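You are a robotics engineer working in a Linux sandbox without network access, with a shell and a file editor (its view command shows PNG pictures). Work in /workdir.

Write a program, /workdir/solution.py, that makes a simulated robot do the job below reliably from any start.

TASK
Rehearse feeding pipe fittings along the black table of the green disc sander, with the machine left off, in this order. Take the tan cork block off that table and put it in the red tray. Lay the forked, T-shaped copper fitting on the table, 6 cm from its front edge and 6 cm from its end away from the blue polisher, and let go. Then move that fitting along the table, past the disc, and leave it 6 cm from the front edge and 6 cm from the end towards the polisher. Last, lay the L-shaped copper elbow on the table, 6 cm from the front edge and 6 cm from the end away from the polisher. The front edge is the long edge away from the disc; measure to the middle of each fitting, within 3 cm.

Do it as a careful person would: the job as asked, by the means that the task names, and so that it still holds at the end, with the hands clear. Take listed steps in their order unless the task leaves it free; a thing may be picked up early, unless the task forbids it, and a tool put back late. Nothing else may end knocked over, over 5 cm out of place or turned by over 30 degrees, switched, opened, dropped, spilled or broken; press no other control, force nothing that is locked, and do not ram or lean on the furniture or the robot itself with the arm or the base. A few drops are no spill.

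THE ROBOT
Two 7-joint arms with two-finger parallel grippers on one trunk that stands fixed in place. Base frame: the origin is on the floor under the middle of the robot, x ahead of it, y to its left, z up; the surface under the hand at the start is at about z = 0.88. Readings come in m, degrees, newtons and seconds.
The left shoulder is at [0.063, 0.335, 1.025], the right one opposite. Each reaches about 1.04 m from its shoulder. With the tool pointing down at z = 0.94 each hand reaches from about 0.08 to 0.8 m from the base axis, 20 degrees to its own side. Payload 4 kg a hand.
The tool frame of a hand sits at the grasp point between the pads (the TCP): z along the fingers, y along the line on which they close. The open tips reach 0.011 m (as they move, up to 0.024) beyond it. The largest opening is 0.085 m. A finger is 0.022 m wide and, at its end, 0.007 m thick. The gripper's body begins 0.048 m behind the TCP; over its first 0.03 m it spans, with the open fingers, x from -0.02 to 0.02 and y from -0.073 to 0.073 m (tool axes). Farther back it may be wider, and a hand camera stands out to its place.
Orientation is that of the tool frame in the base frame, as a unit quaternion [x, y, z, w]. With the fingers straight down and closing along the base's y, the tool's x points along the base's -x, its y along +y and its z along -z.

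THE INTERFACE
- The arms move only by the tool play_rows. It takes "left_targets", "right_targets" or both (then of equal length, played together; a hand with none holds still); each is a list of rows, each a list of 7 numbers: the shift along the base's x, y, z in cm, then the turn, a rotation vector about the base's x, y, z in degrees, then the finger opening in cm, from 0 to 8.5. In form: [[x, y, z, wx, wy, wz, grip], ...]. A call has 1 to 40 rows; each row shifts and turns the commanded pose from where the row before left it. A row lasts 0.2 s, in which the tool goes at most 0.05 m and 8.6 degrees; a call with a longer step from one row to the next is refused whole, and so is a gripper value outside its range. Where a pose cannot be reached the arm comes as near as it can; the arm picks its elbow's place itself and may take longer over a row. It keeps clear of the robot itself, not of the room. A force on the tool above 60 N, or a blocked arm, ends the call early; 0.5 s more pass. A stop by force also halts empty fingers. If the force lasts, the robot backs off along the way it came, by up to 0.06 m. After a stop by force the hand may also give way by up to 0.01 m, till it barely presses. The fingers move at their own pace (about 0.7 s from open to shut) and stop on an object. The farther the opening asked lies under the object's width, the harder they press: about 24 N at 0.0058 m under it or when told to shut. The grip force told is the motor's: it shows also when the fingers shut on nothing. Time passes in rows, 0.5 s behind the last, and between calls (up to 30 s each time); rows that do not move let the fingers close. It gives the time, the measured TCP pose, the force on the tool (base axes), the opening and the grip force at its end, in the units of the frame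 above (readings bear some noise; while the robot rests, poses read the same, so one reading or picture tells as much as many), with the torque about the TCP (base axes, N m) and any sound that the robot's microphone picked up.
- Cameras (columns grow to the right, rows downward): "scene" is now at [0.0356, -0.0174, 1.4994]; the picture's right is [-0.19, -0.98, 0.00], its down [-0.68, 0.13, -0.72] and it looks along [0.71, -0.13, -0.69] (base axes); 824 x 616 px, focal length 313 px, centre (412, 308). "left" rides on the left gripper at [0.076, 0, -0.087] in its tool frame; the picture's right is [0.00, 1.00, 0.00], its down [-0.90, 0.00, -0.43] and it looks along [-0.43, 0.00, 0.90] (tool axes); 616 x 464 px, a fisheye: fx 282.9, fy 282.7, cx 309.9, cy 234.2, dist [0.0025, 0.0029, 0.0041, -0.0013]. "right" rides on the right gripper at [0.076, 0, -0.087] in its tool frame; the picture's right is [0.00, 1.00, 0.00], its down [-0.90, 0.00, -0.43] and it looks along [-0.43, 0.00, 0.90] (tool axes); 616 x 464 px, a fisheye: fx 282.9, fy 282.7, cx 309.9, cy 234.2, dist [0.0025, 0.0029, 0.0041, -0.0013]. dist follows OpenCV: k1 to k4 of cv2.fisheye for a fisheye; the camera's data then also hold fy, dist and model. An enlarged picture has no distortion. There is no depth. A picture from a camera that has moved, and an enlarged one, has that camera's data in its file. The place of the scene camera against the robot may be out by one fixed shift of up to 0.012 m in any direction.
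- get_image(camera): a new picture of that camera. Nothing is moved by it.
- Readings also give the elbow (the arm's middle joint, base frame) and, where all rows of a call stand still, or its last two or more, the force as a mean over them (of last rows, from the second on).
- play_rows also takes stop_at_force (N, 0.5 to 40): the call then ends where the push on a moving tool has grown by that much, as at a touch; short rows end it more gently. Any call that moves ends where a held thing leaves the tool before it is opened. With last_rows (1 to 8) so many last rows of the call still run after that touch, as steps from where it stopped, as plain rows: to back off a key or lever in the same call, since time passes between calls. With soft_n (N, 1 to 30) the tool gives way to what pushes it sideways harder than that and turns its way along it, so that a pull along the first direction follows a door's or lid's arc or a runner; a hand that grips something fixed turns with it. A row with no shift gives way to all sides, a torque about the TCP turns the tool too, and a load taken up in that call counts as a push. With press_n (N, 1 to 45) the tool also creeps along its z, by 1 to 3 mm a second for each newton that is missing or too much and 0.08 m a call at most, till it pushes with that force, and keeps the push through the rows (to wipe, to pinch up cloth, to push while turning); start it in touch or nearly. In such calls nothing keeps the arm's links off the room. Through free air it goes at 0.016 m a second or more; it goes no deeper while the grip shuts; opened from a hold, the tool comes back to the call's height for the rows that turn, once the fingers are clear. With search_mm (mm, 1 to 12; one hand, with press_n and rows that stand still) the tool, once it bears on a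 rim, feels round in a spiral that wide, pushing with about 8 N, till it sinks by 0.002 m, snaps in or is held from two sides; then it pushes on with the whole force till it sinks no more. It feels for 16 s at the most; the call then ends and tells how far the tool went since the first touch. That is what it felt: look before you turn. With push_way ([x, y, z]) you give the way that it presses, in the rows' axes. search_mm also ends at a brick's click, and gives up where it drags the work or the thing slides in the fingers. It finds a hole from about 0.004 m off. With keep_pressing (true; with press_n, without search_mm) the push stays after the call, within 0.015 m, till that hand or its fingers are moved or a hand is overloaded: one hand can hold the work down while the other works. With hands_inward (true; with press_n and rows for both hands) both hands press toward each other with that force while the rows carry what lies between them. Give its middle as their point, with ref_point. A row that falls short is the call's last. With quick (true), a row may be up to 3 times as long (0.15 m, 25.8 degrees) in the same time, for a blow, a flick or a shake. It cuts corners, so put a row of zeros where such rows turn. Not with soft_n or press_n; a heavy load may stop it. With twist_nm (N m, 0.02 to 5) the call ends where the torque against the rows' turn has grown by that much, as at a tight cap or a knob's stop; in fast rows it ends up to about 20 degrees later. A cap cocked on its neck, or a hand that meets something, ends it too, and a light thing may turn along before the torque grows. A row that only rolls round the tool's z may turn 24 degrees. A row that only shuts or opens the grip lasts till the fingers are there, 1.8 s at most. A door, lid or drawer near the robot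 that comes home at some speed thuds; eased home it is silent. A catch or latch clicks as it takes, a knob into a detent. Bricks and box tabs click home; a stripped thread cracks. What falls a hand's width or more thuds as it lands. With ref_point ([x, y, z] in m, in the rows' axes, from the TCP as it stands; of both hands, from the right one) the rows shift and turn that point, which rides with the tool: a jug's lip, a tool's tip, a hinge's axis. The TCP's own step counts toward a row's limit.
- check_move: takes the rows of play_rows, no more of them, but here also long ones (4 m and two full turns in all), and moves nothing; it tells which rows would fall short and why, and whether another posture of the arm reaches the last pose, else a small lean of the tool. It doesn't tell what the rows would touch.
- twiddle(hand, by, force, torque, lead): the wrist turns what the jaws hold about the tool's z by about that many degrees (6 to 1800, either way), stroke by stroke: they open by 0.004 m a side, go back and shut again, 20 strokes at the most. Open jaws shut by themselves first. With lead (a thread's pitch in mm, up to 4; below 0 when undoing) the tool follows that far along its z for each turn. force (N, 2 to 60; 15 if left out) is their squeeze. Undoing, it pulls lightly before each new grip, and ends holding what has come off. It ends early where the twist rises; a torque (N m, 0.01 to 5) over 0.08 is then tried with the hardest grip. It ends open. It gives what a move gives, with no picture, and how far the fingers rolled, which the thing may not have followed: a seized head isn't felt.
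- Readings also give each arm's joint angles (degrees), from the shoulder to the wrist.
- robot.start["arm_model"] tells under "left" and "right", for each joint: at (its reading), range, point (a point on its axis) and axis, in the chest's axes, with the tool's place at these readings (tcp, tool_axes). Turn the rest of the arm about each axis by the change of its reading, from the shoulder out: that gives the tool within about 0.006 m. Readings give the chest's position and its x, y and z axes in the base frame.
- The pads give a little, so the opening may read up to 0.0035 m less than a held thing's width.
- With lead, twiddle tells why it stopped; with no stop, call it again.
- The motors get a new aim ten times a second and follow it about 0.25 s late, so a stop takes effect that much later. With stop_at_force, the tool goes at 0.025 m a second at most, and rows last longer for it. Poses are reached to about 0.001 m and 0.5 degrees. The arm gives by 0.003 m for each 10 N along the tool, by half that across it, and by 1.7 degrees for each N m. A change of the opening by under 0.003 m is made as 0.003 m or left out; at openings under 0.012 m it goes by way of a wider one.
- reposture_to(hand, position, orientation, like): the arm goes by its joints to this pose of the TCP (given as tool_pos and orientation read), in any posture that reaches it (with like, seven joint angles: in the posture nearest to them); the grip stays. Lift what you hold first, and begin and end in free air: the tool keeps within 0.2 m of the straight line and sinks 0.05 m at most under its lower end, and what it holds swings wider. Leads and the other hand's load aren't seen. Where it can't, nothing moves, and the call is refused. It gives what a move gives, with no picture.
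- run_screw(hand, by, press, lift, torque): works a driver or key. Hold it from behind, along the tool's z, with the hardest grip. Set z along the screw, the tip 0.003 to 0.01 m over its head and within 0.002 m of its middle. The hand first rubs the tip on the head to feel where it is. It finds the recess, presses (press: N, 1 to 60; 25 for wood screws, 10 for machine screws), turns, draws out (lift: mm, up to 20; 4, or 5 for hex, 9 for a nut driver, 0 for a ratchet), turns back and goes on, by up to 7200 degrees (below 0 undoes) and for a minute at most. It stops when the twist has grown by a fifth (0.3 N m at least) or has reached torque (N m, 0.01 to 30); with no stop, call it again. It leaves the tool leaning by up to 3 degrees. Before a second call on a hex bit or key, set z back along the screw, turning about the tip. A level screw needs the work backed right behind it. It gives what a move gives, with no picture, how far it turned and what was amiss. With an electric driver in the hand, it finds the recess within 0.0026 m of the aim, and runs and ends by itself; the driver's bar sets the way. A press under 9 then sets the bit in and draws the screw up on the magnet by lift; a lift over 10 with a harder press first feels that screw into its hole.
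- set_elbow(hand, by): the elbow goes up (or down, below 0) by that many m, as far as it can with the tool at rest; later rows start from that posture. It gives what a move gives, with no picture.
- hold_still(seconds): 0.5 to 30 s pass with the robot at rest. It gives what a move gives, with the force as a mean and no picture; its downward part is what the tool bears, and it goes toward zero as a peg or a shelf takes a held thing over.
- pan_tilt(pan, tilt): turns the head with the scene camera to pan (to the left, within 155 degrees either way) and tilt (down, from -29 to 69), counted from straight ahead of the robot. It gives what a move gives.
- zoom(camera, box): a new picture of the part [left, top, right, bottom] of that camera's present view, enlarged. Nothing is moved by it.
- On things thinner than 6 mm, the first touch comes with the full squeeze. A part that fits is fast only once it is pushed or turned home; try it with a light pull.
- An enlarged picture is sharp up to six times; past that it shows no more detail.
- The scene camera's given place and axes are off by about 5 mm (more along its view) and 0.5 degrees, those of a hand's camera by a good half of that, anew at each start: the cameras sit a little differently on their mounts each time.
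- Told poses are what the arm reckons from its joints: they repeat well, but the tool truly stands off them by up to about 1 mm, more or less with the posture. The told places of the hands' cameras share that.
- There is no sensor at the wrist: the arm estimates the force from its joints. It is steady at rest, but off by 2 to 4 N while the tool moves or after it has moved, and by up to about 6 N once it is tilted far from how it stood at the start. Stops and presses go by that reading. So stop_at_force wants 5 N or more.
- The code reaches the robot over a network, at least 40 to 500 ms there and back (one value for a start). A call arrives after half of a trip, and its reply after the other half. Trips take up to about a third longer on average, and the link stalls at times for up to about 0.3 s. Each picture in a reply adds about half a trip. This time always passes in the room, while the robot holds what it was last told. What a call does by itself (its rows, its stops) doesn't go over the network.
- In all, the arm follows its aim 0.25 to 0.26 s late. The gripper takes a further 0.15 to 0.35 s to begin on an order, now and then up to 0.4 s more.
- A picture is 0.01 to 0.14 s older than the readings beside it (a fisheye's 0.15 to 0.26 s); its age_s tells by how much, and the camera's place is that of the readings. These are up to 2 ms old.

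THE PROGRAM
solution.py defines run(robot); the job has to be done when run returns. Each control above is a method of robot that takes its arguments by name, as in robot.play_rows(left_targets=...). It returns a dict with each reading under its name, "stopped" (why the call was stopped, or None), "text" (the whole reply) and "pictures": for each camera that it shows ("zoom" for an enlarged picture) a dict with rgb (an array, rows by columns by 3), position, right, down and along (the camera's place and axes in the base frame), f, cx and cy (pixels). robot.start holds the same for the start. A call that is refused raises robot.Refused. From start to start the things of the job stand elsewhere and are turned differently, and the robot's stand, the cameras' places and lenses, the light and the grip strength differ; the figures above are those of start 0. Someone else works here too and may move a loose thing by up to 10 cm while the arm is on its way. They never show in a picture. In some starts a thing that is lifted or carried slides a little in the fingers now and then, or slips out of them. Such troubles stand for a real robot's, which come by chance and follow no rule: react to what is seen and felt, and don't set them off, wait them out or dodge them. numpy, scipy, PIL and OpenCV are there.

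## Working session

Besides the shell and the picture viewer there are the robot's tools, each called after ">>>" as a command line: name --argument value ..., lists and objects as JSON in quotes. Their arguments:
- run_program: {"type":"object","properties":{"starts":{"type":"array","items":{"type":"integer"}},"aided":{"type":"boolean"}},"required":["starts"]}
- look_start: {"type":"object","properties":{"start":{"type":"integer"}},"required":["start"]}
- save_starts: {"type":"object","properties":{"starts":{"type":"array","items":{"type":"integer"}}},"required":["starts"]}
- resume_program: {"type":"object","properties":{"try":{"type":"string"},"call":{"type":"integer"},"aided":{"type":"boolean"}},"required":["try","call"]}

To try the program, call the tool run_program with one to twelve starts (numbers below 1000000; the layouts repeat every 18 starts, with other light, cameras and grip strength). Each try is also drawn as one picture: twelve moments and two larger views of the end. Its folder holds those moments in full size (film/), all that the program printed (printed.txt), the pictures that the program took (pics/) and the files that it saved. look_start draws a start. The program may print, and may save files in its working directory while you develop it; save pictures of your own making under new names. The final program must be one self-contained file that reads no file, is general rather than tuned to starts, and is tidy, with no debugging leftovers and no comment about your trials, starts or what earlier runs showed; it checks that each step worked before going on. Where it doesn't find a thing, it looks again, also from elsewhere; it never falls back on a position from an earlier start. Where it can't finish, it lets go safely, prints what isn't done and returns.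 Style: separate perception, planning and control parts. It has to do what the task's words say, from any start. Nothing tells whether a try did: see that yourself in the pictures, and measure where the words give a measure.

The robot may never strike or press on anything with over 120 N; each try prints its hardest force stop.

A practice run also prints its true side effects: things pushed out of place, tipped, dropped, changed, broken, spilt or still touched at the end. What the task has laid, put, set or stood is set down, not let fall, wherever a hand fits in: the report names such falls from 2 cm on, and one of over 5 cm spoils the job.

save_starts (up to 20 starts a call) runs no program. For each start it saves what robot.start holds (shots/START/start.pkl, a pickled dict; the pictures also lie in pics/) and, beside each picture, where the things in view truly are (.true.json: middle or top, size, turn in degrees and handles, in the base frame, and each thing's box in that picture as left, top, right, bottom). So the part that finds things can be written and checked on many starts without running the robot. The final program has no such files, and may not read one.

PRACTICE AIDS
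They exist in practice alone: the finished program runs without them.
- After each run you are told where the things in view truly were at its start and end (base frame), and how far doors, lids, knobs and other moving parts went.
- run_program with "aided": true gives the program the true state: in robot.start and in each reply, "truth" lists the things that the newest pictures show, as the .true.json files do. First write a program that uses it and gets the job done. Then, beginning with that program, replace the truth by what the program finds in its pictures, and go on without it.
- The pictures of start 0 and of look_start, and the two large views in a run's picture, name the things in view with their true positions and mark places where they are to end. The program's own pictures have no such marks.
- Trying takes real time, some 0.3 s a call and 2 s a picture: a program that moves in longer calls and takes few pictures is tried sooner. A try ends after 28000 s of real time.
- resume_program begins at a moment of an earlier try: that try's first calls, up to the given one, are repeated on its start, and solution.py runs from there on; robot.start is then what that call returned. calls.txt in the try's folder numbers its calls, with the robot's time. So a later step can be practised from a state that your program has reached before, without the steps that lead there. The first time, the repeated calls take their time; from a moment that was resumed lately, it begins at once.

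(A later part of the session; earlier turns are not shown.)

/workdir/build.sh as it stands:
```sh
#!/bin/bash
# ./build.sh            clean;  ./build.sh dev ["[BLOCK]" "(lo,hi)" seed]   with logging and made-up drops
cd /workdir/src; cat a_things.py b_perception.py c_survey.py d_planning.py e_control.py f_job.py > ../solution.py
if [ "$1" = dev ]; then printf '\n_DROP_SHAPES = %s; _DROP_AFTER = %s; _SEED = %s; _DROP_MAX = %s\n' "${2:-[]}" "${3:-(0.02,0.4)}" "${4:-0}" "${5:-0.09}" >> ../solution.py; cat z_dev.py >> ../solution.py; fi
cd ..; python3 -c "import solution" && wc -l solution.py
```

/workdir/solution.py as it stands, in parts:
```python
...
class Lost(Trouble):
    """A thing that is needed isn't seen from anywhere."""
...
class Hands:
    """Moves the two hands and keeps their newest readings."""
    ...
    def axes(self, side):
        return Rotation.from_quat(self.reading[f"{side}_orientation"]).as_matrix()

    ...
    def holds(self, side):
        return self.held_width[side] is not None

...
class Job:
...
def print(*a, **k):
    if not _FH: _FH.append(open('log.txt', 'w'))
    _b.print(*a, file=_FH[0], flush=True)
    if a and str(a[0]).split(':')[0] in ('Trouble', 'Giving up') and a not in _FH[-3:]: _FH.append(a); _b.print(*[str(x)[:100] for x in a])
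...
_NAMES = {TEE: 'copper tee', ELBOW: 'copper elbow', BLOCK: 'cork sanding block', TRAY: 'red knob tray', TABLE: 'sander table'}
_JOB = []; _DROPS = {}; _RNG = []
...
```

```bash
cd /workdir && for r in 011_start108 014_start121 015_start129 014_start118 013_start113; do echo == $r; grep -v "SEE\|get_image\|zoom" runs/$r/log.txt | awk '/PLAN.*block/{f=1} f{print} /PLAN.*tee/{exit}' | sed 's/J \[[^]]*\]//' | cut -c1-150 | head -24; done
```

```text
== 011_start108
    PLAN left cork block hold 0.000 0.000 w 0.058 pitch 30 goal 0.509 -0.350 116
  #12 t34 l n1  pos [0.2116, 0.548, 1.1948] w 0.0803 F [0.1, -0.3, 0.3]  
  #14 t40 l n20  pos [0.5749, 0.153, 1.1876] w 0.0803 F [1.4, 2.6, 1.9]  
  #16 t43 l n7  pos [0.5942, 0.1337, 1.1438] w 0.0803 F [0.4, 1.9, 2.8]  
  #18 t46 l n3  pos [0.5971, 0.1313, 1.1393] w 0.0803 F [2.0, 3.0, 3.0]  
  #19 t48 l n7 {'stop_at_force': 7.0} pos [0.6087, 0.1181, 1.1095] w 0.0803 F [1.9, 1.6, 1.9]  
  #20 t50 l n1  pos [0.6085, 0.118, 1.1097] w 0.0580 F [1.3, 1.9, 1.4]  
  #21 t52 l n4  pos [0.6086, 0.1184, 1.1315] w 0.0580 F [2.2, 1.6, 1.0]  
  #23 t55 l n5  pos [0.5589, 0.1187, 1.1901] w 0.0580 F [1.4, 1.8, 0.0]  
  #24 t60 l n19  pos [0.4563, -0.346, 1.0242] w 0.0580 F [-0.6, 1.5, 1.7]  
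  #25 t62 l n5  pos [0.5072, -0.346, 0.9783] w 0.0580 F [1.3, 1.6, 0.3]  
  #27 t66 l n4  pos [0.4964, -0.3493, 0.9674] w 0.0580 F [-0.1, 2.6, 2.1]  
  #28 t68 l n9 {'stop_at_force': 7.0} pos [0.4948, -0.3502, 0.9292] w 0.0580 F [-1.4, 2.5, 8.7]  
  #29 t70 l n16 {'stop_at_force': 7.0} pos [0.4952, -0.3503, 0.9292] w 0.0580 F [0.3, 2.5, 2.8]  STOP stopped in row 6 (left hand): the force on the t
  #30 t72 l n1  pos [0.494, -0.3503, 0.9291] w 0.0800 F [1.2, 2.6, 2.7]  
  #31 t75 l n10  pos [0.4734, -0.3094, 1.007] w 0.0800 F [-0.2, 2.2, 2.9]  
Now: lay the tee on the table at the end away from the polisher
    PLAN left copper tee hold 0.000 0.000 w 0.039 pitch 10 goal 0.603 0.231 315
== 014_start121
    PLAN left cork block hold 0.000 0.000 w 0.058 pitch 20 goal 0.422 -0.074 336
  #12 t33 l n1  pos [0.2126, 0.5477, 1.1947] w 0.0805 F [-0.1, -3.0, 0.1]  
  #14 t37 l n16  pos [0.5058, 0.1101, 1.1931] w 0.0805 F [-1.7, 1.4, -3.0]  
  #16 t40 l n7  pos [0.5298, 0.1195, 1.1464] w 0.0805 F [0.0, 1.3, -0.2]  
  #18 t43 l n3  pos [0.5312, 0.1189, 1.1416] w 0.0805 F [-0.2, 1.0, -0.5]  
  #19 t45 l n7 {'stop_at_force': 7.0} pos [0.5426, 0.1243, 1.1097] w 0.0805 F [-1.4, -1.0, -1.4]  
  #20 t47 l n1  pos [0.5424, 0.1237, 1.1105] w 0.0580 F [-1.0, -1.2, -2.1]  
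  #21 t48 l n4  pos [0.5364, 0.1234, 1.1322] w 0.0580 F [1.3, -0.8, -3.8]  
  #23 t50 l n4  pos [0.5358, 0.1238, 1.1768] w 0.0580 F [-1.2, -1.6, -2.6]  
  #24 t54 l n13  pos [0.4195, -0.0724, 1.1412] w 0.0580 F [1.6, 1.5, -1.9]  
  #25 t56 l n8  pos [0.4198, -0.0719, 0.9775] w 0.0580 F [0.3, 0.0, 1.2]  
  #27 t58 l n3  pos [0.4196, -0.0746, 0.9681] w 0.0580 F [0.6, 0.7, 0.9]  
  #28 t60 l n10 {'stop_at_force': 7.0} pos [0.4193, -0.0725, 0.9224] w 0.0580 F [-0.7, -0.6, -1.9]  
  #29 t62 l n13 {'stop_at_force': 7.0} pos [0.4196, -0.0728, 0.9201] w 0.0580 F [-1.7, -1.7, -1.1]  STOP stopped in row 4 (left hand): the force on th
  #30 t63 l n1  pos [0.4197, -0.0729, 0.9201] w 0.0800 F [-0.6, -1.1, -0.2]  
  #31 t66 l n10  pos [0.3906, -0.0607, 1.0052] w 0.0800 F [2.0, 0.8, -3.6]  
Now: lay the tee on the table at the end away from the polisher
    PLAN left copper tee hold 0.000 0.000 w 0.039 pitch 20 goal 0.552 0.185 29
== 015_start129
    PLAN right cork block hold 0.000 0.000 w 0.058 pitch 20 goal 0.473 -0.289 407
  #12 t33 r n1  pos [0.2119, -0.5478, 1.1949] w 0.0800 F [0.5, 1.6, 0.3]  
  #14 t38 r n19  pos [0.5717, -0.001, 1.1937] w 0.0804 F [-0.6, 1.9, 0.1]  
  #16 t41 r n7  pos [0.5976, -0.0059, 1.1461] w 0.0804 F [-0.6, 2.4, 0.4]  
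  #18 t43 r n3  pos [0.598, -0.0056, 1.1427] w 0.0804 F [-0.8, 3.3, 0.8]  
  #19 t45 r n8 {'stop_at_force': 7.0} pos [0.6117, -0.004, 1.1081] w 0.0804 F [-1.1, 1.9, 0.4]  
  #20 t47 r n1  pos [0.6118, -0.0043, 1.1088] w 0.0580 F [0.1, 2.5, 1.1]  
  #21 t48 r n4  pos [0.6052, -0.004, 1.1304] w 0.0580 F [0.3, 1.3, -0.3]  
  #23 t51 r n5  pos [0.5552, -0.0042, 1.1759] w 0.0580 F [0.6, 2.4, 0.0]  
  #24 t53 r n13  pos [0.5073, -0.1685, 1.1543] w 0.0044 F [-1.3, 3.1, 0.4]  STOP stopped in row 8 (right hand): the held thing left the tool; the comm
Trouble: the thing slipped out of the fingers
  #25 t55 r n1  pos [0.5073, -0.1684, 1.1544] w 0.0800 F [-1.5, 3.3, 0.4]  
  #27 t59 r n16  pos [0.211, -0.5482, 1.1951] w 0.0800 F [0.5, 2.0, -0.2]  
Now: put the cork block in the red tray
    PLAN right cork block hold -0.020 0.000 w 0.058 pitch 0 goal 0.472 -0.297 88
  #31 t68 r n16  pos [0.4488, -0.1188, 0.9952] w 0.0800 F [0.6, 0.2, 0.7]  
  #33 t71 r n7  pos [0.4452, -0.124, 0.9474] w 0.0800 F [0.6, 2.4, 1.2]  
  #35 t74 r n3  pos [0.4445, -0.1245, 0.9413] w 0.0800 F [0.1, 2.1, 1.2]  
  #36 t76 r n7 {'stop_at_force': 7.0} pos [0.4448, -0.1245, 0.9062] w 0.0800 F [0.6, 1.5, 0.0]  
  #37 t77 r n1  pos [0.4444, -0.1246, 0.9066] w 0.0580 F [0.0, 2.4, 2.4]  
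Trouble: (injected drop of cork block at [0.4445, -0.1246, 0.9101])
  #38 t81 r n4  pos [0.4445, -0.1246, 0.9101] w 0.0580 F [-0.3, 1.3, 0.6]  
Trouble: the right hand fell short of its aim
  #39 t83 r n4  pos [0.4444, -0.1242, 0.9325] w 0.0580 F [0.5, 2.2, -1.3]  
== 014_start118
    PLAN left cork block hold 0.000 0.000 w 0.058 pitch 30 goal 0.383 -0.307 314
  #12 t32 l n1  pos [0.2112, 0.5473, 1.1951] w 0.0805 F [-0.4, -0.4, 0.1]  
  #14 t37 l n17  pos [0.5323, 0.0457, 1.187] w 0.0805 F [0.1, 0.5, -0.2]  
  #16 t40 l n7  pos [0.5536, 0.0497, 1.144] w 0.0805 F [0.7, -0.4, 1.6]  
  #18 t42 l n3  pos [0.5583, 0.0494, 1.1406] w 0.0805 F [0.9, -0.1, 0.4]  
  #19 t45 l n8 {'stop_at_force': 7.0} pos [0.5743, 0.0552, 1.1083] w 0.0805 F [0.3, -0.7, 0.7]  
  #20 t47 l n1  pos [0.5741, 0.0549, 1.1092] w 0.0583 F [0.1, -0.6, 0.6]  
  #21 t48 l n4  pos [0.5678, 0.0551, 1.1308] w 0.0583 F [1.3, -0.3, -0.5]  
  #23 t50 l n5  pos [0.5172, 0.0551, 1.1899] w 0.0583 F [0.3, -0.9, -1.7]  
  #24 t55 l n19  pos [0.3798, -0.3041, 0.9788] w 0.0583 F [0.9, -0.2, 0.2]  
  #26 t56 l n3  pos [0.3792, -0.3069, 0.9684] w 0.0583 F [0.9, -1.4, -0.3]  
  #27 t59 l n10 {'stop_at_force': 7.0} pos [0.3779, -0.3082, 0.9233] w 0.0583 F [0.1, -0.7, -0.1]  
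  #28 t61 l n13 {'stop_at_force': 7.0} pos [0.3781, -0.3085, 0.9131] w 0.0583 F [0.5, -0.4, 1.4]  STOP stopped in row 10 (left hand): the force on the
  #29 t63 l n1  pos [0.3782, -0.3085, 0.9131] w 0.0799 F [0.6, -0.7, 1.0]  
  #30 t65 l n10  pos [0.3455, -0.2754, 0.9911] w 0.0799 F [0.9, -0.9, -0.8]  
Now: lay the tee on the table at the end away from the polisher
    PLAN left copper tee hold 0.000 -0.009 w 0.056 pitch -15 goal 0.551 0.243 300
== 013_start113
    PLAN left cork block hold 0.000 0.000 w 0.058 pitch 20 goal 0.453 -0.295 340
  #12 t37 l n1  pos [0.2141, 0.5417, 1.1947] w 0.0805 F [0.2, 1.3, -0.2]  
  #14 t42 l n16  pos [0.5488, 0.1288, 1.1927] w 0.0805 F [-1.7, 0.3, 1.1]  
  #16 t46 l n7  pos [0.5674, 0.1327, 1.1475] w 0.0805 F [-1.2, 1.2, 1.1]  
  #18 t49 l n3  pos [0.5713, 0.1312, 1.1414] w 0.0805 F [-1.0, -0.3, -0.9]  
  #19 t51 l n7 {'stop_at_force': 7.0} pos [0.5825, 0.133, 1.1088] w 0.0805 F [-1.1, -0.1, -1.7]  
  #20 t54 l n1  pos [0.5827, 0.1328, 1.1099] w 0.0584 F [-0.8, 1.4, -0.5]  
  #21 t55 l n4  pos [0.5769, 0.1331, 1.132] w 0.0584 F [0.1, 0.0, -0.4]  
  #23 t59 l n7  pos [0.4664, 0.1333, 1.1895] w 0.0584 F [0.0, 1.4, -0.4]  
Trouble: (injected drop of cork block at [0.456, -0.16, 1.0749])
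  #24 t66 l n18  pos [0.456, -0.16, 1.0749] w 0.0000 F [-0.8, 0.2, 0.7]  
Trouble: the thing slipped out of the fingers
  #25 t68 l n1  pos [0.456, -0.16, 1.0749] w 0.0805 F [-0.7, 0.1, 0.8]  
  #27 t74 l n21  pos [0.2149, 0.5414, 1.1955] w 0.0805 F [-1.0, 0.5, 0.0]  
Now: put the cork block in the red tray
    PLAN left cork block hold 0.020 0.000 w 0.058 pitch 20 goal 0.453 -0.296 310
  #31 t86 l n21  pos [0.4227, -0.1414, 0.9934] w 0.0805 F [-0.7, 0.8, -0.2]  
  #33 t89 l n7  pos [0.4386, -0.1373, 0.9467] w 0.0805 F [-0.2, 0.3, 0.1]  
  #35 t92 l n3  pos [0.4398, -0.1353, 0.9421] w 0.0805 F [-1.5, 1.2, 0.4]  
  #36 t95 l n8 {'stop_at_force': 7.0} pos [0.4531, -0.1335, 0.9098] w 0.0805 F [-1.4, 2.6, -0.7]  
  #37 t97 l n1  pos [0.4526, -0.1339, 0.9098] w 0.0584 F [-0.6, 1.5, 0.1]  
  #38 t99 l n4  pos [0.4527, -0.1335, 0.932] w 0.0584 F [0.1, 0.8, -1.5]  
  #40 t102 l n5  pos [0.5034, -0.1333, 0.9763] w 0.0584 F [-1.1, 0.2, -0.9]  
  #41 t104 l n17  pos [0.486, -0.2103, 0.9768] w 0.0028 F [-0.6, 1.3, 0.0]  STOP stopped in row 8 (left hand): the held thing left the tool; the comma
```

```bash
cd /workdir && cp solution.py /tmp/sol_dev_backup.py && ./build.sh dev && cat >> solution.py <<'EOF'

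# trace of the held thing in the tool frame
_pl = Hands._play
def _play(self, side, rows, **options):
    if not self.holds(side) or options: return _pl(self, side, rows, **options)
    for i in range(0, len(rows), 100):
        r = _pl(self, side, rows[i:i + 100], **options)
        self.robot.get_image(camera=side)
        t = _TRUTH[_NAMES[_JOB[0].grasp.shape]]
        c = np.array(t['centre']) - np.array(self.reading[side + '_tool_pos'])
        print('    HELD', (1e3 * c @ self.axes(side)).round(1), 'dz %.1f' % (1e3 * c[2]), t.get('tilt'), self.reading[side + '_grip_force'])
        if r: return r
    return False
Hands._play = _play
_ds = Job.do_step
def _dstep(self, n):
    if n > 0: raise Lost('enough')
    _ds(self, n)
Job.do_step = _dstep
EOF
python3 -c "import solution"
```

```text
1333 solution.py
```

>>> run_program --starts '[108,121,15,118]' --aided true

```text
start 108: the program ran to its end; ended at 102 s after 45 calls; force stops 0; side effects: none; picture: runs/017_start108/film.png
truly, at the start (base frame, m): cork sanding block middle [0.611, 0.119, 1.094], turned 132.0 degrees; red knob tray middle [0.497, -0.351, 0.897], turned -109.0 degrees; copper tee middle [0.388, 0.061, 0.889], turned -34.0 degrees; sander table top [0.61, 0.15, 1.08], turned -90.0 degrees; copper elbow middle [0.399, 0.161, 0.889], turned -157.0 degrees; dull salvaged pull middle [0.409, -0.056, 0.9], turned -92.0 degrees; sanding disc middle [0.701, 0.15, 1.1], turned to 0.0 degrees (shut 0.0, open 360.0); disc sander stop button middle [0.603, 0.188, 0.93], slid to -0.0 (shut 0.0, open 0.003); disc sander start button middle [0.603, 0.232, 0.93], slid to -0.0 (shut 0.0, open 0.003)
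truly, at the end (base frame, m): cork sanding block middle [0.495, -0.349, 0.898], turned 116.0 degrees; red knob tray middle [0.497, -0.351, 0.897], turned -109.0 degrees; copper tee middle [0.388, 0.061, 0.889], turned -34.0 degrees; sander table top [0.61, 0.15, 1.08], turned -90.0 degrees; copper elbow middle [0.399, 0.161, 0.889], turned -157.0 degrees; oak offcut middle [0.428, 0.493, 0.891], turned -89.0 degrees; tan tack cloth middle [0.482, -0.647, 0.883], its own corners [[0.389, -0.736, 0.883], [0.566, -0.741, 0.883], [0.573, -0.564, 0.883], [0.396, -0.559, 0.884]], 100% lying open
truly, parts that move: sanding disc turns from 0 (shut) to 360 (open) degrees: 0 at the start, 0 to 0 on the way, 0 at the end; disc sander stop button slides from 0 (shut) to 3 (open) mm: -0 at the start, -0 to -0 on the way, -0 at the end; disc sander start button slides from 0 (shut) to 3 (open) mm: -0 at the start, -0 to -0 on the way, -0 at the end; polisher switch turns from -25 (shut) to 25 (open) degrees: -25 at the start, -25 to -25 on the way, -25 at the end; polishing mop turns from 0 (shut) to 360 (open) degrees: 0 at the start, 0 to 0 on the way, 0 at the end; clamps drawer slides from 0 (shut) to 306 (open) mm: 0 at the start, 0 to 0 on the way, 0 at the end
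Giving up: enough

start 121: the program ran to its end; ended at 82 s after 44 calls; force stops 0; side effects: none; picture: runs/017_start121/film.png
truly, at the start (base frame, m): cork sanding block middle [0.543, 0.125, 1.094], turned -158.0 degrees; red knob tray middle [0.424, -0.075, 0.897], turned 8.0 degrees; copper tee middle [0.42, 0.148, 0.889], turned 32.0 degrees; sander table top [0.56, 0.1, 1.08], turned -90.0 degrees; copper elbow middle [0.368, 0.301, 0.889], turned 62.0 degrees; sanding disc middle [0.651, 0.1, 1.1], turned to 0.0 degrees (shut 0.0, open 360.0); dull salvaged pull middle [0.359, 0.096, 0.9], turned -92.0 degrees; disc sander start button middle [0.553, 0.182, 0.93], slid to -0.0 (shut 0.0, open 0.003); disc sander stop button middle [0.553, 0.138, 0.93], slid to -0.0 (shut 0.0, open 0.003); oak offcut middle [0.378, 0.443, 0.891], turned -89.0 degrees
truly, at the end (base frame, m): cork sanding block middle [0.422, -0.076, 0.898], turned 156.0 degrees; red knob tray middle [0.424, -0.075, 0.897], turned 8.0 degrees; copper tee middle [0.42, 0.148, 0.889], turned 32.0 degrees; sander table top [0.56, 0.1, 1.08], turned -90.0 degrees; copper elbow middle [0.368, 0.301, 0.889], turned 62.0 degrees; oak offcut middle [0.378, 0.443, 0.891], turned -89.0 degrees; tan tack cloth middle [0.432, -0.697, 0.883], its own corners [[0.339, -0.786, 0.883], [0.516, -0.791, 0.883], [0.523, -0.614, 0.883], [0.346, -0.609, 0.884]], 100% lying open
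truly, parts that move: sanding disc turns from 0 (shut) to 360 (open) degrees: 0 at the start, 0 to 0 on the way, 0 at the end; disc sander start button slides from 0 (shut) to 3 (open) mm: -0 at the start, -0 to -0 on the way, -0 at the end; disc sander stop button slides from 0 (shut) to 3 (open) mm: -0 at the start, -0 to -0 on the way, -0 at the end; polisher switch turns from -25 (shut) to 25 (open) degrees: -25 at the start, -25 to -25 on the way, -25 at the end; clamps drawer slides from 0 (shut) to 306 (open) mm: 0 at the start, 0 to 0 on the way, 0 at the end
Giving up: enough

start 15: the program ran to its end; ended at 74 s after 36 calls; force stops 0; side effects: none; picture: runs/017_start15/film.png
truly, at the start (base frame, m): cork sanding block middle [0.503, -0.051, 1.094], turned -49.0 degrees; red knob tray middle [0.344, -0.417, 0.897], turned 72.0 degrees; copper tee middle [0.3, -0.029, 0.889], turned 120.0 degrees; sander table top [0.51, 0.05, 1.08], turned -90.0 degrees; copper elbow middle [0.397, 0.225, 0.889], turned 134.0 degrees; sanding disc middle [0.601, 0.05, 1.1], turned to 0.0 degrees (shut 0.0, open 360.0); dull salvaged pull middle [0.309, -0.174, 0.9], turned -92.0 degrees; disc sander start button middle [0.503, 0.132, 0.93], slid to -0.0 (shut 0.0, open 0.003); disc sander stop button middle [0.503, 0.088, 0.93], slid to -0.0 (shut 0.0, open 0.003); oak offcut middle [0.328, 0.393, 0.891], turned -89.0 degrees
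truly, at the end (base frame, m): cork sanding block middle [0.345, -0.417, 0.898], turned -63.0 degrees; red knob tray middle [0.344, -0.417, 0.897], turned 72.0 degrees; copper tee middle [0.3, -0.029, 0.889], turned 120.0 degrees; sander table top [0.51, 0.05, 1.08], turned -90.0 degrees; copper elbow middle [0.397, 0.225, 0.889], turned 134.0 degrees; oak offcut middle [0.328, 0.393, 0.891], turned -89.0 degrees; tan tack cloth middle [0.382, -0.747, 0.883], its own corners [[0.289, -0.836, 0.883], [0.466, -0.841, 0.883], [0.473, -0.664, 0.883], [0.296, -0.659, 0.884]], 100% lying open; polisher switch middle [0.505, -0.42, 0.933], turned to -25.0 degrees (shut -25.0, open 25.0); hinge borer head middle [0.618, 0.62, 1.154], slid to -0.0 (shut 0.0, open 0.06); polishing mop middle [0.61, -0.585, 1.07], turned to 0.0 degrees (shut 0.0, open 360.0); hinge borer cup bit middle [0.58, 0.62, 1.007], turned to 0.0 degrees (shut 0.0, open 360.0); hinge borer switch middle [0.535, 0.775, 0.998], turned to -25.0 degrees (shut -25.0, open 25.0)
truly, parts that move: sanding disc turns from 0 (shut) to 360 (open) degrees: 0 at the start, 0 to 0 on the way, 0 at the end; disc sander start button slides from 0 (shut) to 3 (open) mm: -0 at the start, -0 to -0 on the way, -0 at the end; disc sander stop button slides from 0 (shut) to 3 (open) mm: -0 at the start, -0 to -0 on the way, -0 at the end; hinge borer head slides from 0 (shut) to 60 (open) mm: -0 at the start, -0 to -0 on the way, -0 at the end; hinge borer cup bit turns from 0 (shut) to 360 (open) degrees: 0 at the start, 0 to 0 on the way, 0 at the end; hinge borer switch turns from -25 (shut) to 25 (open) degrees: -25 at the start, -25 to -25 on the way, -25 at the end; polisher switch turns from -25 (shut) to 25 (open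) degrees: -25 at the start, -25 to -25 on the way, -25 at the end; polishing mop turns from 0 (shut) to 360 (open) degrees: 0 at the start, 0 to 0 on the way, 0 at the end
Giving up: enough

start 118: the program ran to its end; ended at 80 s after 38 calls; force stops 0; side effects: none; picture: runs/017_start118/film.png
truly, at the start (base frame, m): cork sanding block middle [0.582, 0.052, 1.094], turned 18.0 degrees; red knob tray middle [0.378, -0.311, 0.897], turned -91.0 degrees; copper tee middle [0.454, 0.05, 0.889], turned -107.0 degrees; sander table top [0.56, 0.15, 1.08], turned -90.0 degrees; copper elbow middle [0.351, 0.276, 0.889], turned -56.0 degrees; sanding disc middle [0.651, 0.15, 1.1], turned to 0.0 degrees (shut 0.0, open 360.0); dull salvaged pull middle [0.396, 0.043, 0.9], turned -92.0 degrees; disc sander stop button middle [0.553, 0.188, 0.93], slid to -0.0 (shut 0.0, open 0.003); disc sander start button middle [0.553, 0.232, 0.93], slid to -0.0 (shut 0.0, open 0.003); polisher switch middle [0.555, -0.32, 0.933], turned to -25.0 degrees (shut -25.0, open 25.0)
truly, at the end (base frame, m): cork sanding block middle [0.383, -0.312, 0.898], turned -45.0 degrees; red knob tray middle [0.378, -0.311, 0.897], turned -91.0 degrees; copper tee middle [0.454, 0.05, 0.889], turned -107.0 degrees; sander table top [0.56, 0.15, 1.08], turned -90.0 degrees; copper elbow middle [0.351, 0.276, 0.889], turned -56.0 degrees; oak offcut middle [0.378, 0.493, 0.891], turned -89.0 degrees; tan tack cloth middle [0.432, -0.647, 0.883], its own corners [[0.339, -0.736, 0.883], [0.516, -0.741, 0.883], [0.523, -0.564, 0.883], [0.346, -0.559, 0.884]], 100% lying open
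truly, parts that move: sanding disc turns from 0 (shut) to 360 (open) degrees: 0 at the start, 0 to 0 on the way, 0 at the end; disc sander stop button slides from 0 (shut) to 3 (open) mm: -0 at the start, -0 to -0 on the way, -0 at the end; disc sander start button slides from 0 (shut) to 3 (open) mm: -0 at the start, -0 to -0 on the way, -0 at the end; polisher switch turns from -25 (shut) to 25 (open) degrees: -25 at the start, -25 to -25 on the way, -25 at the end; clamps drawer slides from 0 (shut) to 306 (open) mm: 0 at the start, 0 to 0 on the way, 0 at the end; polishing mop turns from 0 (shut) to 360 (open) degrees: 0 at the start, 0 to 0 on the way, 0 at the end
Giving up: enough
```

```bash
cd /workdir && for r in 108 121 15 118; do echo == $r; grep -v "SEE\|get_image\|zoom" runs/017_start$r/log.txt | awk '/PLAN.*block/{f=1} f{print} /PLAN.*tee/{exit}' | sed 's/J \[[^]]*\]//' | cut -c1-130 | sed -n '1p;7,30p'; done
```

```text
== 108
    PLAN left cork block hold 0.000 0.000 w 0.058 pitch 30 goal 0.509 -0.349 116
  #20 t55 l n4  pos [0.5641, 0.1977, 1.1877] w 0.0803 F [0.6, 1.5, 2.8]  
  #22 t59 l n7  pos [0.5807, 0.1807, 1.1433] w 0.0803 F [0.6, 1.8, 1.0]  
  #24 t62 l n3  pos [0.5832, 0.1781, 1.14] w 0.0803 F [0.7, 1.6, 1.6]  
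  #25 t64 l n7 {'stop_at_force': 7.0} pos [0.5946, 0.1657, 1.1091] w 0.0803 F [-0.5, 1.5, 2.4]  
  #26 t67 l n1  pos [0.5941, 0.1657, 1.1098] w 0.0580 F [-0.4, 1.5, 2.4]  
  #27 t68 l n4  pos [0.5883, 0.166, 1.1315] w 0.0580 F [0.5, 1.9, 0.5]  
    HELD [-7.4 -0.5 13.6] dz -15.5 0 38.8
  #30 t72 l n7  pos [0.4777, 0.1659, 1.1903] w 0.0580 F [0.4, 1.8, 1.6]  
    HELD [-7.5 -1.  14.5] dz -16.3 0 38.5
  #32 t78 l n20  pos [0.5062, -0.3453, 1.0221] w 0.0580 F [1.1, 1.7, 0.4]  
    HELD [-8.1 -0.3 16.2] dz -18.1 3 38.4
  #34 t80 l n4  pos [0.508, -0.3442, 0.9789] w 0.0580 F [1.8, 1.3, 2.3]  
    HELD [-8.9  0.3 16.7] dz -18.9 3 38.2
  #37 t83 l n4  pos [0.4949, -0.3498, 0.9685] w 0.0580 F [1.9, 1.2, 2.5]  
    HELD [-8.8  0.4 17.4] dz -19.5 3 38.5
  #39 t87 l n10 {'stop_at_force': 7.0} pos [0.495, -0.3498, 0.9228] w 0.0580 F [1.6, 1.6, 2.7]  
  #40 t89 l n13 {'stop_at_force': 7.0} pos [0.4949, -0.3502, 0.9194] w 0.0580 F [1.1, 2.3, 3.2]  STOP stopped in row 7 (left hand)
  #41 t91 l n1  pos [0.4949, -0.3502, 0.9193] w 0.0800 F [1.3, 1.9, 2.5]  
  #42 t94 l n10  pos [0.4751, -0.3098, 0.9971] w 0.0800 F [1.8, 2.3, 1.0]  
Giving up: enough
  #45 t102 l n25  pos [0.2106, 0.5483, 1.1948] w 0.0800 F [-0.4, -0.6, 2.1]  
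Done: put the cork block in the red tray
Not done: lay the tee on the table at the end away from the polisher
Not done: move the tee along the table to the end towards the polisher
== 121
    PLAN left cork block hold 0.000 0.000 w 0.058 pitch 20 goal 0.424 -0.074 336
  #20 t46 l n4  pos [0.5243, 0.1792, 1.1936] w 0.0805 F [-0.6, -3.0, -1.5]  
  #22 t50 l n7  pos [0.5383, 0.1863, 1.1456] w 0.0805 F [-0.3, 0.9, -0.6]  
  #24 t52 l n3  pos [0.5391, 0.1869, 1.1424] w 0.0805 F [1.8, -1.1, -0.4]  
  #25 t54 l n8 {'stop_at_force': 7.0} pos [0.5516, 0.1919, 1.1091] w 0.0805 F [0.8, -1.7, 1.1]  
  #26 t56 l n1  pos [0.5515, 0.1915, 1.1092] w 0.0580 F [0.8, -1.1, 0.9]  
  #27 t58 l n4  pos [0.5457, 0.1913, 1.1315] w 0.0580 F [1.4, -0.6, -2.6]  
    HELD [-3.1  0.3 15.4] dz -15.5 0 40.4
  #30 t60 l n4  pos [0.5454, 0.1908, 1.1763] w 0.0580 F [-0.3, -0.1, -3.9]  
    HELD [-3.4 -0.4 15. ] dz -15.3 0 40.9
  #32 t64 l n14  pos [0.4227, -0.0713, 1.1396] w 0.0580 F [1.0, 1.9, -1.2]  
    HELD [-6.   0.9 21.9] dz -22.6 2 41.2
  #34 t66 l n8  pos [0.4208, -0.0728, 0.978] w 0.0580 F [0.2, 1.5, -0.3]  
    HELD [-6.9  0.1 26.2] dz -27.0 3 40.4
  #37 t68 l n3  pos [0.4216, -0.0752, 0.9682] w 0.0580 F [-1.0, 0.7, -0.6]  
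    HELD [-6.5 -0.1 25.5] dz -26.2 3 40.9
  #39 t71 l n10 {'stop_at_force': 7.0} pos [0.4213, -0.075, 0.9271] w 0.0580 F [-0.9, 1.0, 0.5]  STOP stopped in row 10 (left hand
  #40 t73 l n1  pos [0.4213, -0.075, 0.9271] w 0.0800 F [-1.0, 0.9, -0.6]  
  #41 t75 l n10  pos [0.394, -0.0625, 1.0122] w 0.0800 F [0.8, -1.0, -1.4]  
Giving up: enough
  #44 t82 l n19  pos [0.2113, 0.5482, 1.1941] w 0.0800 F [-0.4, -1.6, -1.2]  
Done: put the cork block in the red tray
Not done: lay the tee on the table at the end away from the polisher
Not done: move the tee along the table to the end towards the polisher
Not done: lay the elbow on the table at the end away from the polisher
== 15
    PLAN left cork block hold 0.000 0.000 w 0.058 pitch 30 goal 0.339 -0.414 117
  #20 t48 l n1  pos [0.4998, -0.0457, 1.1099] w 0.0580 F [1.7, -0.5, 1.9]  
  #21 t50 l n4  pos [0.4943, -0.0463, 1.132] w 0.0580 F [1.3, -1.7, 0.0]  
    HELD [-11.4   0.5  31.5] dz -33.0 1 15.0
  #24 t53 l n5  pos [0.4435, -0.0457, 1.19] w 0.0580 F [1.0, 0.2, 0.9]  
    HELD [-11.2  -0.4  31.6] dz -33.0 1 37.4
  #26 t57 l n17  pos [0.3376, -0.41, 0.978] w 0.0580 F [0.6, -1.1, 0.9]  
    HELD [-10.9   0.4  31.8] dz -33.0 1 36.8
  #29 t59 l n3  pos [0.3419, -0.4116, 0.9688] w 0.0580 F [0.6, -1.5, 1.9]  
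    HELD [-10.2  -0.   32. ] dz -32.8 1 36.3
  #31 t62 l n10 {'stop_at_force': 7.0} pos [0.3422, -0.4127, 0.9312] w 0.0580 F [0.3, -0.6, 3.3]  STOP stopped in row 10 (left han
  #32 t63 l n1  pos [0.3424, -0.4118, 0.9312] w 0.0801 F [1.1, -0.6, 1.7]  
  #33 t66 l n10  pos [0.3217, -0.3719, 1.009] w 0.0801 F [1.0, -0.8, 0.7]  
Giving up: enough
  #36 t74 l n26  pos [0.2104, 0.5474, 1.1945] w 0.0801 F [0.4, -1.2, -0.1]  
Done: put the cork block in the red tray
Not done: lay the tee on the table at the end away from the polisher
Not done: move the tee along the table to the end towards the polisher
Not done: lay the elbow on the table at the end away from the polisher
== 118
    PLAN left cork block hold 0.000 0.000 w 0.058 pitch 30 goal 0.383 -0.307 314
  #20 t46 l n1  pos [0.5747, 0.055, 1.1098] w 0.0583 F [0.3, -0.1, 0.2]  
  #21 t48 l n4  pos [0.5679, 0.0552, 1.1318] w 0.0583 F [1.4, -0.3, -0.7]  
    HELD [-1.3 -0.7 17.5] dz -15.8 0 40.6
  #24 t50 l n5  pos [0.5183, 0.0551, 1.1898] w 0.0583 F [0.3, -0.9, -1.1]  
    HELD [-1.9  0.1 17.2] dz -15.8 0 40.4
  #26 t55 l n19  pos [0.3804, -0.3039, 0.9786] w 0.0583 F [2.1, 0.0, -1.3]  
    HELD [-1.9 -1.1 16.9] dz -15.6 0 40.8
  #29 t57 l n3  pos [0.3791, -0.3072, 0.9687] w 0.0583 F [1.4, -0.1, -0.8]  
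    HELD [-2.5 -0.8 16.7] dz -15.7 0 40.6
  #31 t60 l n10 {'stop_at_force': 7.0} pos [0.378, -0.3072, 0.9236] w 0.0583 F [0.7, -0.6, 0.6]  
  #32 t62 l n13 {'stop_at_force': 7.0} pos [0.3776, -0.3075, 0.9139] w 0.0581 F [0.4, -0.2, 1.0]  STOP stopped in row 10 (left han
  #33 t64 l n1  pos [0.3775, -0.3075, 0.9139] w 0.0799 F [0.8, -0.5, 0.5]  
  #34 t66 l n10  pos [0.3462, -0.2752, 0.9917] w 0.0799 F [1.4, -0.1, 1.6]  
Giving up: enough
  #37 t74 l n24  pos [0.2113, 0.5476, 1.1942] w 0.0799 F [1.7, -1.0, -0.2]  
Done: put the cork block in the red tray
Not done: lay the tee on the table at the end away from the polisher
Not done: move the tee along the table to the end towards the polisher
Not done: lay the elbow on the table at the end away from the polisher
```

```bash
cd /workdir && ls runs/015_start129 runs/013_start113; cat runs/015_start129/printed.txt | head -20; grep -n -i "thud\|sound" runs/01[2-6]*/log.txt | cut -c1-220 | head -20
```

```text
runs/013_start113:
calls.txt
film
film.png
log.txt
pics
printed.txt
solution.py
views.pkl

runs/015_start129:
calls.txt
film
film.png
log.txt
pics
printed.txt
solution.py
views.pkl
Trouble: the thing slipped out of the fingers
Trouble: (injected drop of cork block at [0.4445, -0.1246, 0.9101])
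Trouble: the right hand fell short of its aim
Trouble: (injected drop of copper tee at [0.5666, 0.1216, 1.1682])
Trouble: the thing slipped out of the fingers
Trouble: (injected drop of copper elbow at [0.5528, 0.1534, 1.1549])
Trouble: the thing slipped out of the fingers
runs/013_start115/log.txt:31:  #24 t58 r n16  pos [0.5097, 0.0156, 1.1775] w 0.0000 F [0.5, -2.5, 1.3] J [12, 26, -46, 59, 24, 81, -14]  heard: thud, thud
runs/015_start125/log.txt:31:  #24 t56 l n17  pos [0.4246, -0.0574, 1.1532] w 0.0117 F [-1.4, 1.1, -0.2] J [29, 29, -40, 54, 25, 94, -41] STOP stopped in row 10 (left hand): the held thing left the tool; the commanded po
runs/015_start129/log.txt:30:  #24 t53 r n13  pos [0.5073, -0.1685, 1.1543] w 0.0044 F [-1.3, 3.1, 0.4] J [-26, 16, -59, 78, 14, 73, -1] STOP stopped in row 8 (right hand): the held thing left the tool; the commanded pos
```

```bash
cd /workdir && cat vw.py; cat t_blk.py | head -40; for r in 012_start113 012_start114 013_start113 013_start114 014_start113 016_start114 016_start129; do echo == $r; grep -n "Trouble\|left the tool" runs/$r/log.txt | cut -c1-140; done
```

```text
import pickle,cv2,numpy as np,sys
import solution as S
def views(run):
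    out=[]
    for d in pickle.load(open(f'/workdir/runs/{run}/views.pkl','rb')):
        v=S.View.__new__(S.View); v.__dict__.update(d['view']); rgb=cv2.imdecode(d['png'],1)
        v.rgb=rgb; v.colours=(rgb*np.asarray(d['gain'] if d['gain'] is not None else (1,1,1))).astype(np.float32); v.clear=cv2.imdecode(d['clear'],0); v.truth=d['truth']; out.append(v)
    return out
def show(v,paint=None):
    im=np.clip(v.colours,0,255).astype(np.uint8).copy()
    e=cv2.morphologyEx(v.clear,cv2.MORPH_GRADIENT,np.ones((2,2),np.uint8))>0; im[e]=(0,255,255)
    if paint:
        m=(S.paint_share(paint,v.colours)*255).astype(np.uint8); m=np.dstack([m,m,m]); m[e]=(0,255,255); im=np.hstack([im,m])
    return im
def save(name,ims,cols=1):
    h=max(i.shape[0] for i in ims); w=max(i.shape[1] for i in ims)
    ims=[np.pad(i,((0,h-i.shape[0]),(0,w-i.shape[1]),(0,0))) for i in ims]
    while len(ims)%cols: ims.append(np.zeros_like(ims[0]))
    cv2.imwrite(name,np.vstack([np.hstack(ims[i:i+cols]) for i in range(0,len(ims),cols)])[...,::-1])
from vw import *
import glob,os,io,contextlib
S.print=lambda *a,**k:None
def layout(v):
    tb=v.truth['sander table']['top']; t=v.truth['red knob tray']
    return S.Layout(S.Place(tb[0]+.005,tb[1],1.08,0),-.47,{S.TRAY:S.Place(*t['centre'][:2],.88,t['yaw']*S.DEG)},np.zeros((0,2)))
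def scores(v,L,around,half):
    return [S.find(v,k,around,half,*S.search_zones(v,L,k,around)) for k in (S.BLOCK,S.BLOCK_ON_BENCH,S.BLOCK_UPSIDE_DOWN)]
def fmt(R): return ' | '.join('%.3f %.3f %4.0f %5.2f'%(p.x,p.y,p.yaw/S.DEG,s) for p,s in R)
if __name__=='__main__':
  for run in sys.argv[1:]:
    V=views(os.path.basename(run)); seen=set()
    for i,v in enumerate(V):
        if i<3 or 'red knob tray' not in v.truth: continue
        key=tuple(v.origin.round(2))+tuple(v.truth['cork sanding block']['centre'])
        if key in seen: continue
        seen.add(key); L=layout(v); b=S.Place(*L.table.to_base([-.07,0,-.2]),0)
        print(run[-3:],i,'hand' if v.fisheye is not None else 'head',fmt(scores(v,L,b,(.2,.7))),v.truth['cork sanding block']['centre'])
== 012_start113
30:Trouble: (injected drop of cork block at [0.466, -0.0022, 1.1374])
32:Trouble: the thing slipped out of the fingers
56:Trouble: the cork block isn't seen where it was
== 012_start114
37:Trouble: (injected drop of cork block at [0.4722, 0.1407, 1.1783])
39:Trouble: the thing slipped out of the fingers
64:Trouble: the cork block isn't seen where it was
87:Trouble: the cork block isn't seen where it was
110:Trouble: the cork block isn't seen where it was
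132:Trouble: the cork block isn't seen where it was
153:Trouble: the cork block isn't seen where it was
175:Trouble: the cork block isn't seen where it was
198:Trouble: the cork block isn't seen where it was
221:Trouble: the cork block isn't seen where it was
245:Trouble: the cork block isn't seen where it was
269:Trouble: the cork block isn't seen where it was
292:Trouble: the cork block isn't seen where it was
315:Trouble: the cork block isn't seen where it was
338:Trouble: the cork block isn't seen where it was
360:Trouble: the cork block isn't seen where it was
383:Trouble: the cork block isn't seen where it was
406:Trouble: the cork block isn't seen where it was
429:Trouble: the cork block isn't seen where it was
452:Trouble: the cork block isn't seen where it was
474:Trouble: the cork block isn't seen where it was
498:Trouble: the cork block isn't seen where it was
521:Trouble: the cork block isn't seen where it was
543:Trouble: the cork block isn't seen where it was
565:Trouble: the cork block isn't seen where it was
== 013_start113
30:Trouble: (injected drop of cork block at [0.456, -0.16, 1.0749])
32:Trouble: the thing slipped out of the fingers
57:  #41 t104 l n17  pos [0.486, -0.2103, 0.9768] w 0.0028 F [-0.6, 1.3, 0.0] J [39, 54, -51, 50, 54, 80, -61] STOP stopped in row 8 (left h
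58:Trouble: the thing slipped out of the fingers
83:  #58 t141 r n4  pos [0.415, -0.1087, 0.9759] w 0.0449 F [0.6, -1.0, -0.3] J [4, 26, -50, 97, 32, 70, -115] STOP stopped in row 4 (right 
84:Trouble: the right hand was stopped: stopped in row 4 (right hand): the held thing left the tool; the commanded pose is now the measured 
== 013_start114
29:Trouble: (injected drop of cork block at [0.4395, 0.203, 1.1778])
31:Trouble: the thing slipped out of the fingers
83:Trouble: the fingers didn't get the cork block
135:Trouble: the fingers didn't get the cork block
153:Trouble: no grasp suits the cork block
== 014_start113
== 016_start114
== 016_start129
```

```bash
cd /workdir && ls runs/017_start15/pics runs/017_start121/pics | grep png | tr '\n' ' '; python3 - <<'EOF'
import cv2,glob,numpy as np
ims=[]
for r,ns in (('15',(22,25,27)),('121',(28,33,35))):
    row=[]
    for n in ns:
        f=glob.glob(f'runs/017_start{r}/pics/{n:03d}_*.png'); print(f)
        row.append(cv2.imread(f[0]) if f else np.zeros((464,616,3),np.uint8))
    ims.append(np.hstack(row))
cv2.imwrite('/tmp/a.png',np.vstack(ims))
EOF
```

```text
000_left.png 000_right.png 000_scene.png 006_scene.png 009_left.png 013_scene.png 014_zoom.png 019_left.png 022_left.png 027_left.png 029_left.png 036_left.png 039_left.png 042_left.png 044_left.png 045_left.png 047_left.png 052_left.png 000_left.png 000_right.png 000_scene.png 006_scene.png 009_left.png 013_scene.png 014_zoom.png 020_left.png 022_left.png 029_left.png 032_left.png 035_left.png 036_left.png 038_left.png 043_left.png ['runs/017_start15/pics/022_left.png']
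[]
[]
[]
[]
[]
```

```bash
cd /workdir && cut -c1-80 runs/017_start15/calls.txt | sed -n 1,40p; grep -n "get_image" runs/017_start15/log.txt runs/017_start121/log.txt; ls runs/017_start15/pics | grep png | tr '\n' ' '; echo;  ls runs/017_start121/pics | grep png | tr '\n' ' '
```

```text
1 8.1 s reposture_to
2 16.4 s reposture_to
3 17.6 s pan_tilt
4 17.7 s get_image
5 18.2 s check_move
6 22.1 s play_rows
7 22.2 s get_image
8 22.6 s check_move
9 26.5 s play_rows
10 26.6 s get_image
11 26.8 s zoom
12 33.5 s play_rows
13 33.9 s check_move
14 38.6 s play_rows
15 38.8 s get_image
16 41.9 s play_rows
17 42.0 s get_image
18 44.3 s play_rows
19 46.6 s play_rows
20 48.5 s play_rows
21 50.0 s play_rows
22 50.1 s get_image
23 51.0 s check_move
24 52.6 s play_rows
25 52.8 s get_image
26 57.0 s play_rows
27 57.2 s get_image
28 57.4 s get_image
29 58.8 s play_rows
30 59.0 s get_image
31 62.0 s play_rows
32 63.4 s play_rows
33 66.1 s play_rows
34 66.2 s get_image
35 67.6 s check_move
36 73.5 s play_rows
runs/017_start15/log.txt:1:  #4 get_image {'camera': 'scene'}
runs/017_start15/log.txt:4:  #7 get_image {'camera': 'left'}
runs/017_start15/log.txt:7:  #10 get_image {'camera': 'scene'}
runs/017_start15/log.txt:20:  #15 get_image {'camera': 'left'}
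runs/017_start15/log.txt:23:  #17 get_image {'camera': 'left'}
runs/017_start15/log.txt:29:  #22 get_image {'camera': 'left'}
runs/017_start15/log.txt:32:  #25 get_image {'camera': 'left'}
runs/017_start15/log.txt:35:  #27 get_image {'camera': 'left'}
runs/017_start15/log.txt:37:  #28 get_image {'camera': 'left'}
runs/017_start15/log.txt:40:  #30 get_image {'camera': 'left'}
runs/017_start15/log.txt:45:  #34 get_image {'camera': 'left'}
runs/017_start121/log.txt:1:  #4 get_image {'camera': 'scene'}
runs/017_start121/log.txt:4:  #7 get_image {'camera': 'left'}
runs/017_start121/log.txt:7:  #10 get_image {'camera': 'scene'}
runs/017_start121/log.txt:20:  #15 get_image {'camera': 'left'}
runs/017_start121/log.txt:23:  #17 get_image {'camera': 'left'}
runs/017_start121/log.txt:28:  #21 get_image {'camera': 'left'}
runs/017_start121/log.txt:31:  #23 get_image {'camera': 'left'}
runs/017_start121/log.txt:37:  #28 get_image {'camera': 'left'}
runs/017_start121/log.txt:40:  #31 get_image {'camera': 'left'}
runs/017_start121/log.txt:43:  #33 get_image {'camera': 'left'}
runs/017_start121/log.txt:46:  #35 get_image {'camera': 'left'}
runs/017_start121/log.txt:48:  #36 get_image {'camera': 'left'}
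runs/017_start121/log.txt:51:  #38 get_image {'camera': 'left'}
runs/017_start121/log.txt:56:  #42 get_image {'camera': 'left'}
000_left.png 000_right.png 000_scene.png 006_scene.png 009_left.png 013_scene.png 014_zoom.png 020_left.png 022_left.png 029_left.png 032_left.png 035_left.png 036_left.png 038_left.png 043_left.png 
000_left.png 000_right.png 000_scene.png 006_scene.png 009_left.png 013_scene.png 014_zoom.png 019_left.png 022_left.png 027_left.png 029_left.png 036_left.png 039_left.png 042_left.png 044_left.png 045_left.png 047_left.png 052_left.png 
```

```bash
cd /workdir && python3 - <<'EOF'
import cv2,glob,numpy as np
ims=[]
for r,ns in (('15',(29,32,35)),('121',(36,42,44))):
    ims.append(np.hstack([cv2.imread(f'runs/017_start{r}/pics/{n:03d}_left.png') for n in ns]))
cv2.imwrite('/tmp/a.png',np.vstack(ims))
EOF
```

```text
(no output)
```

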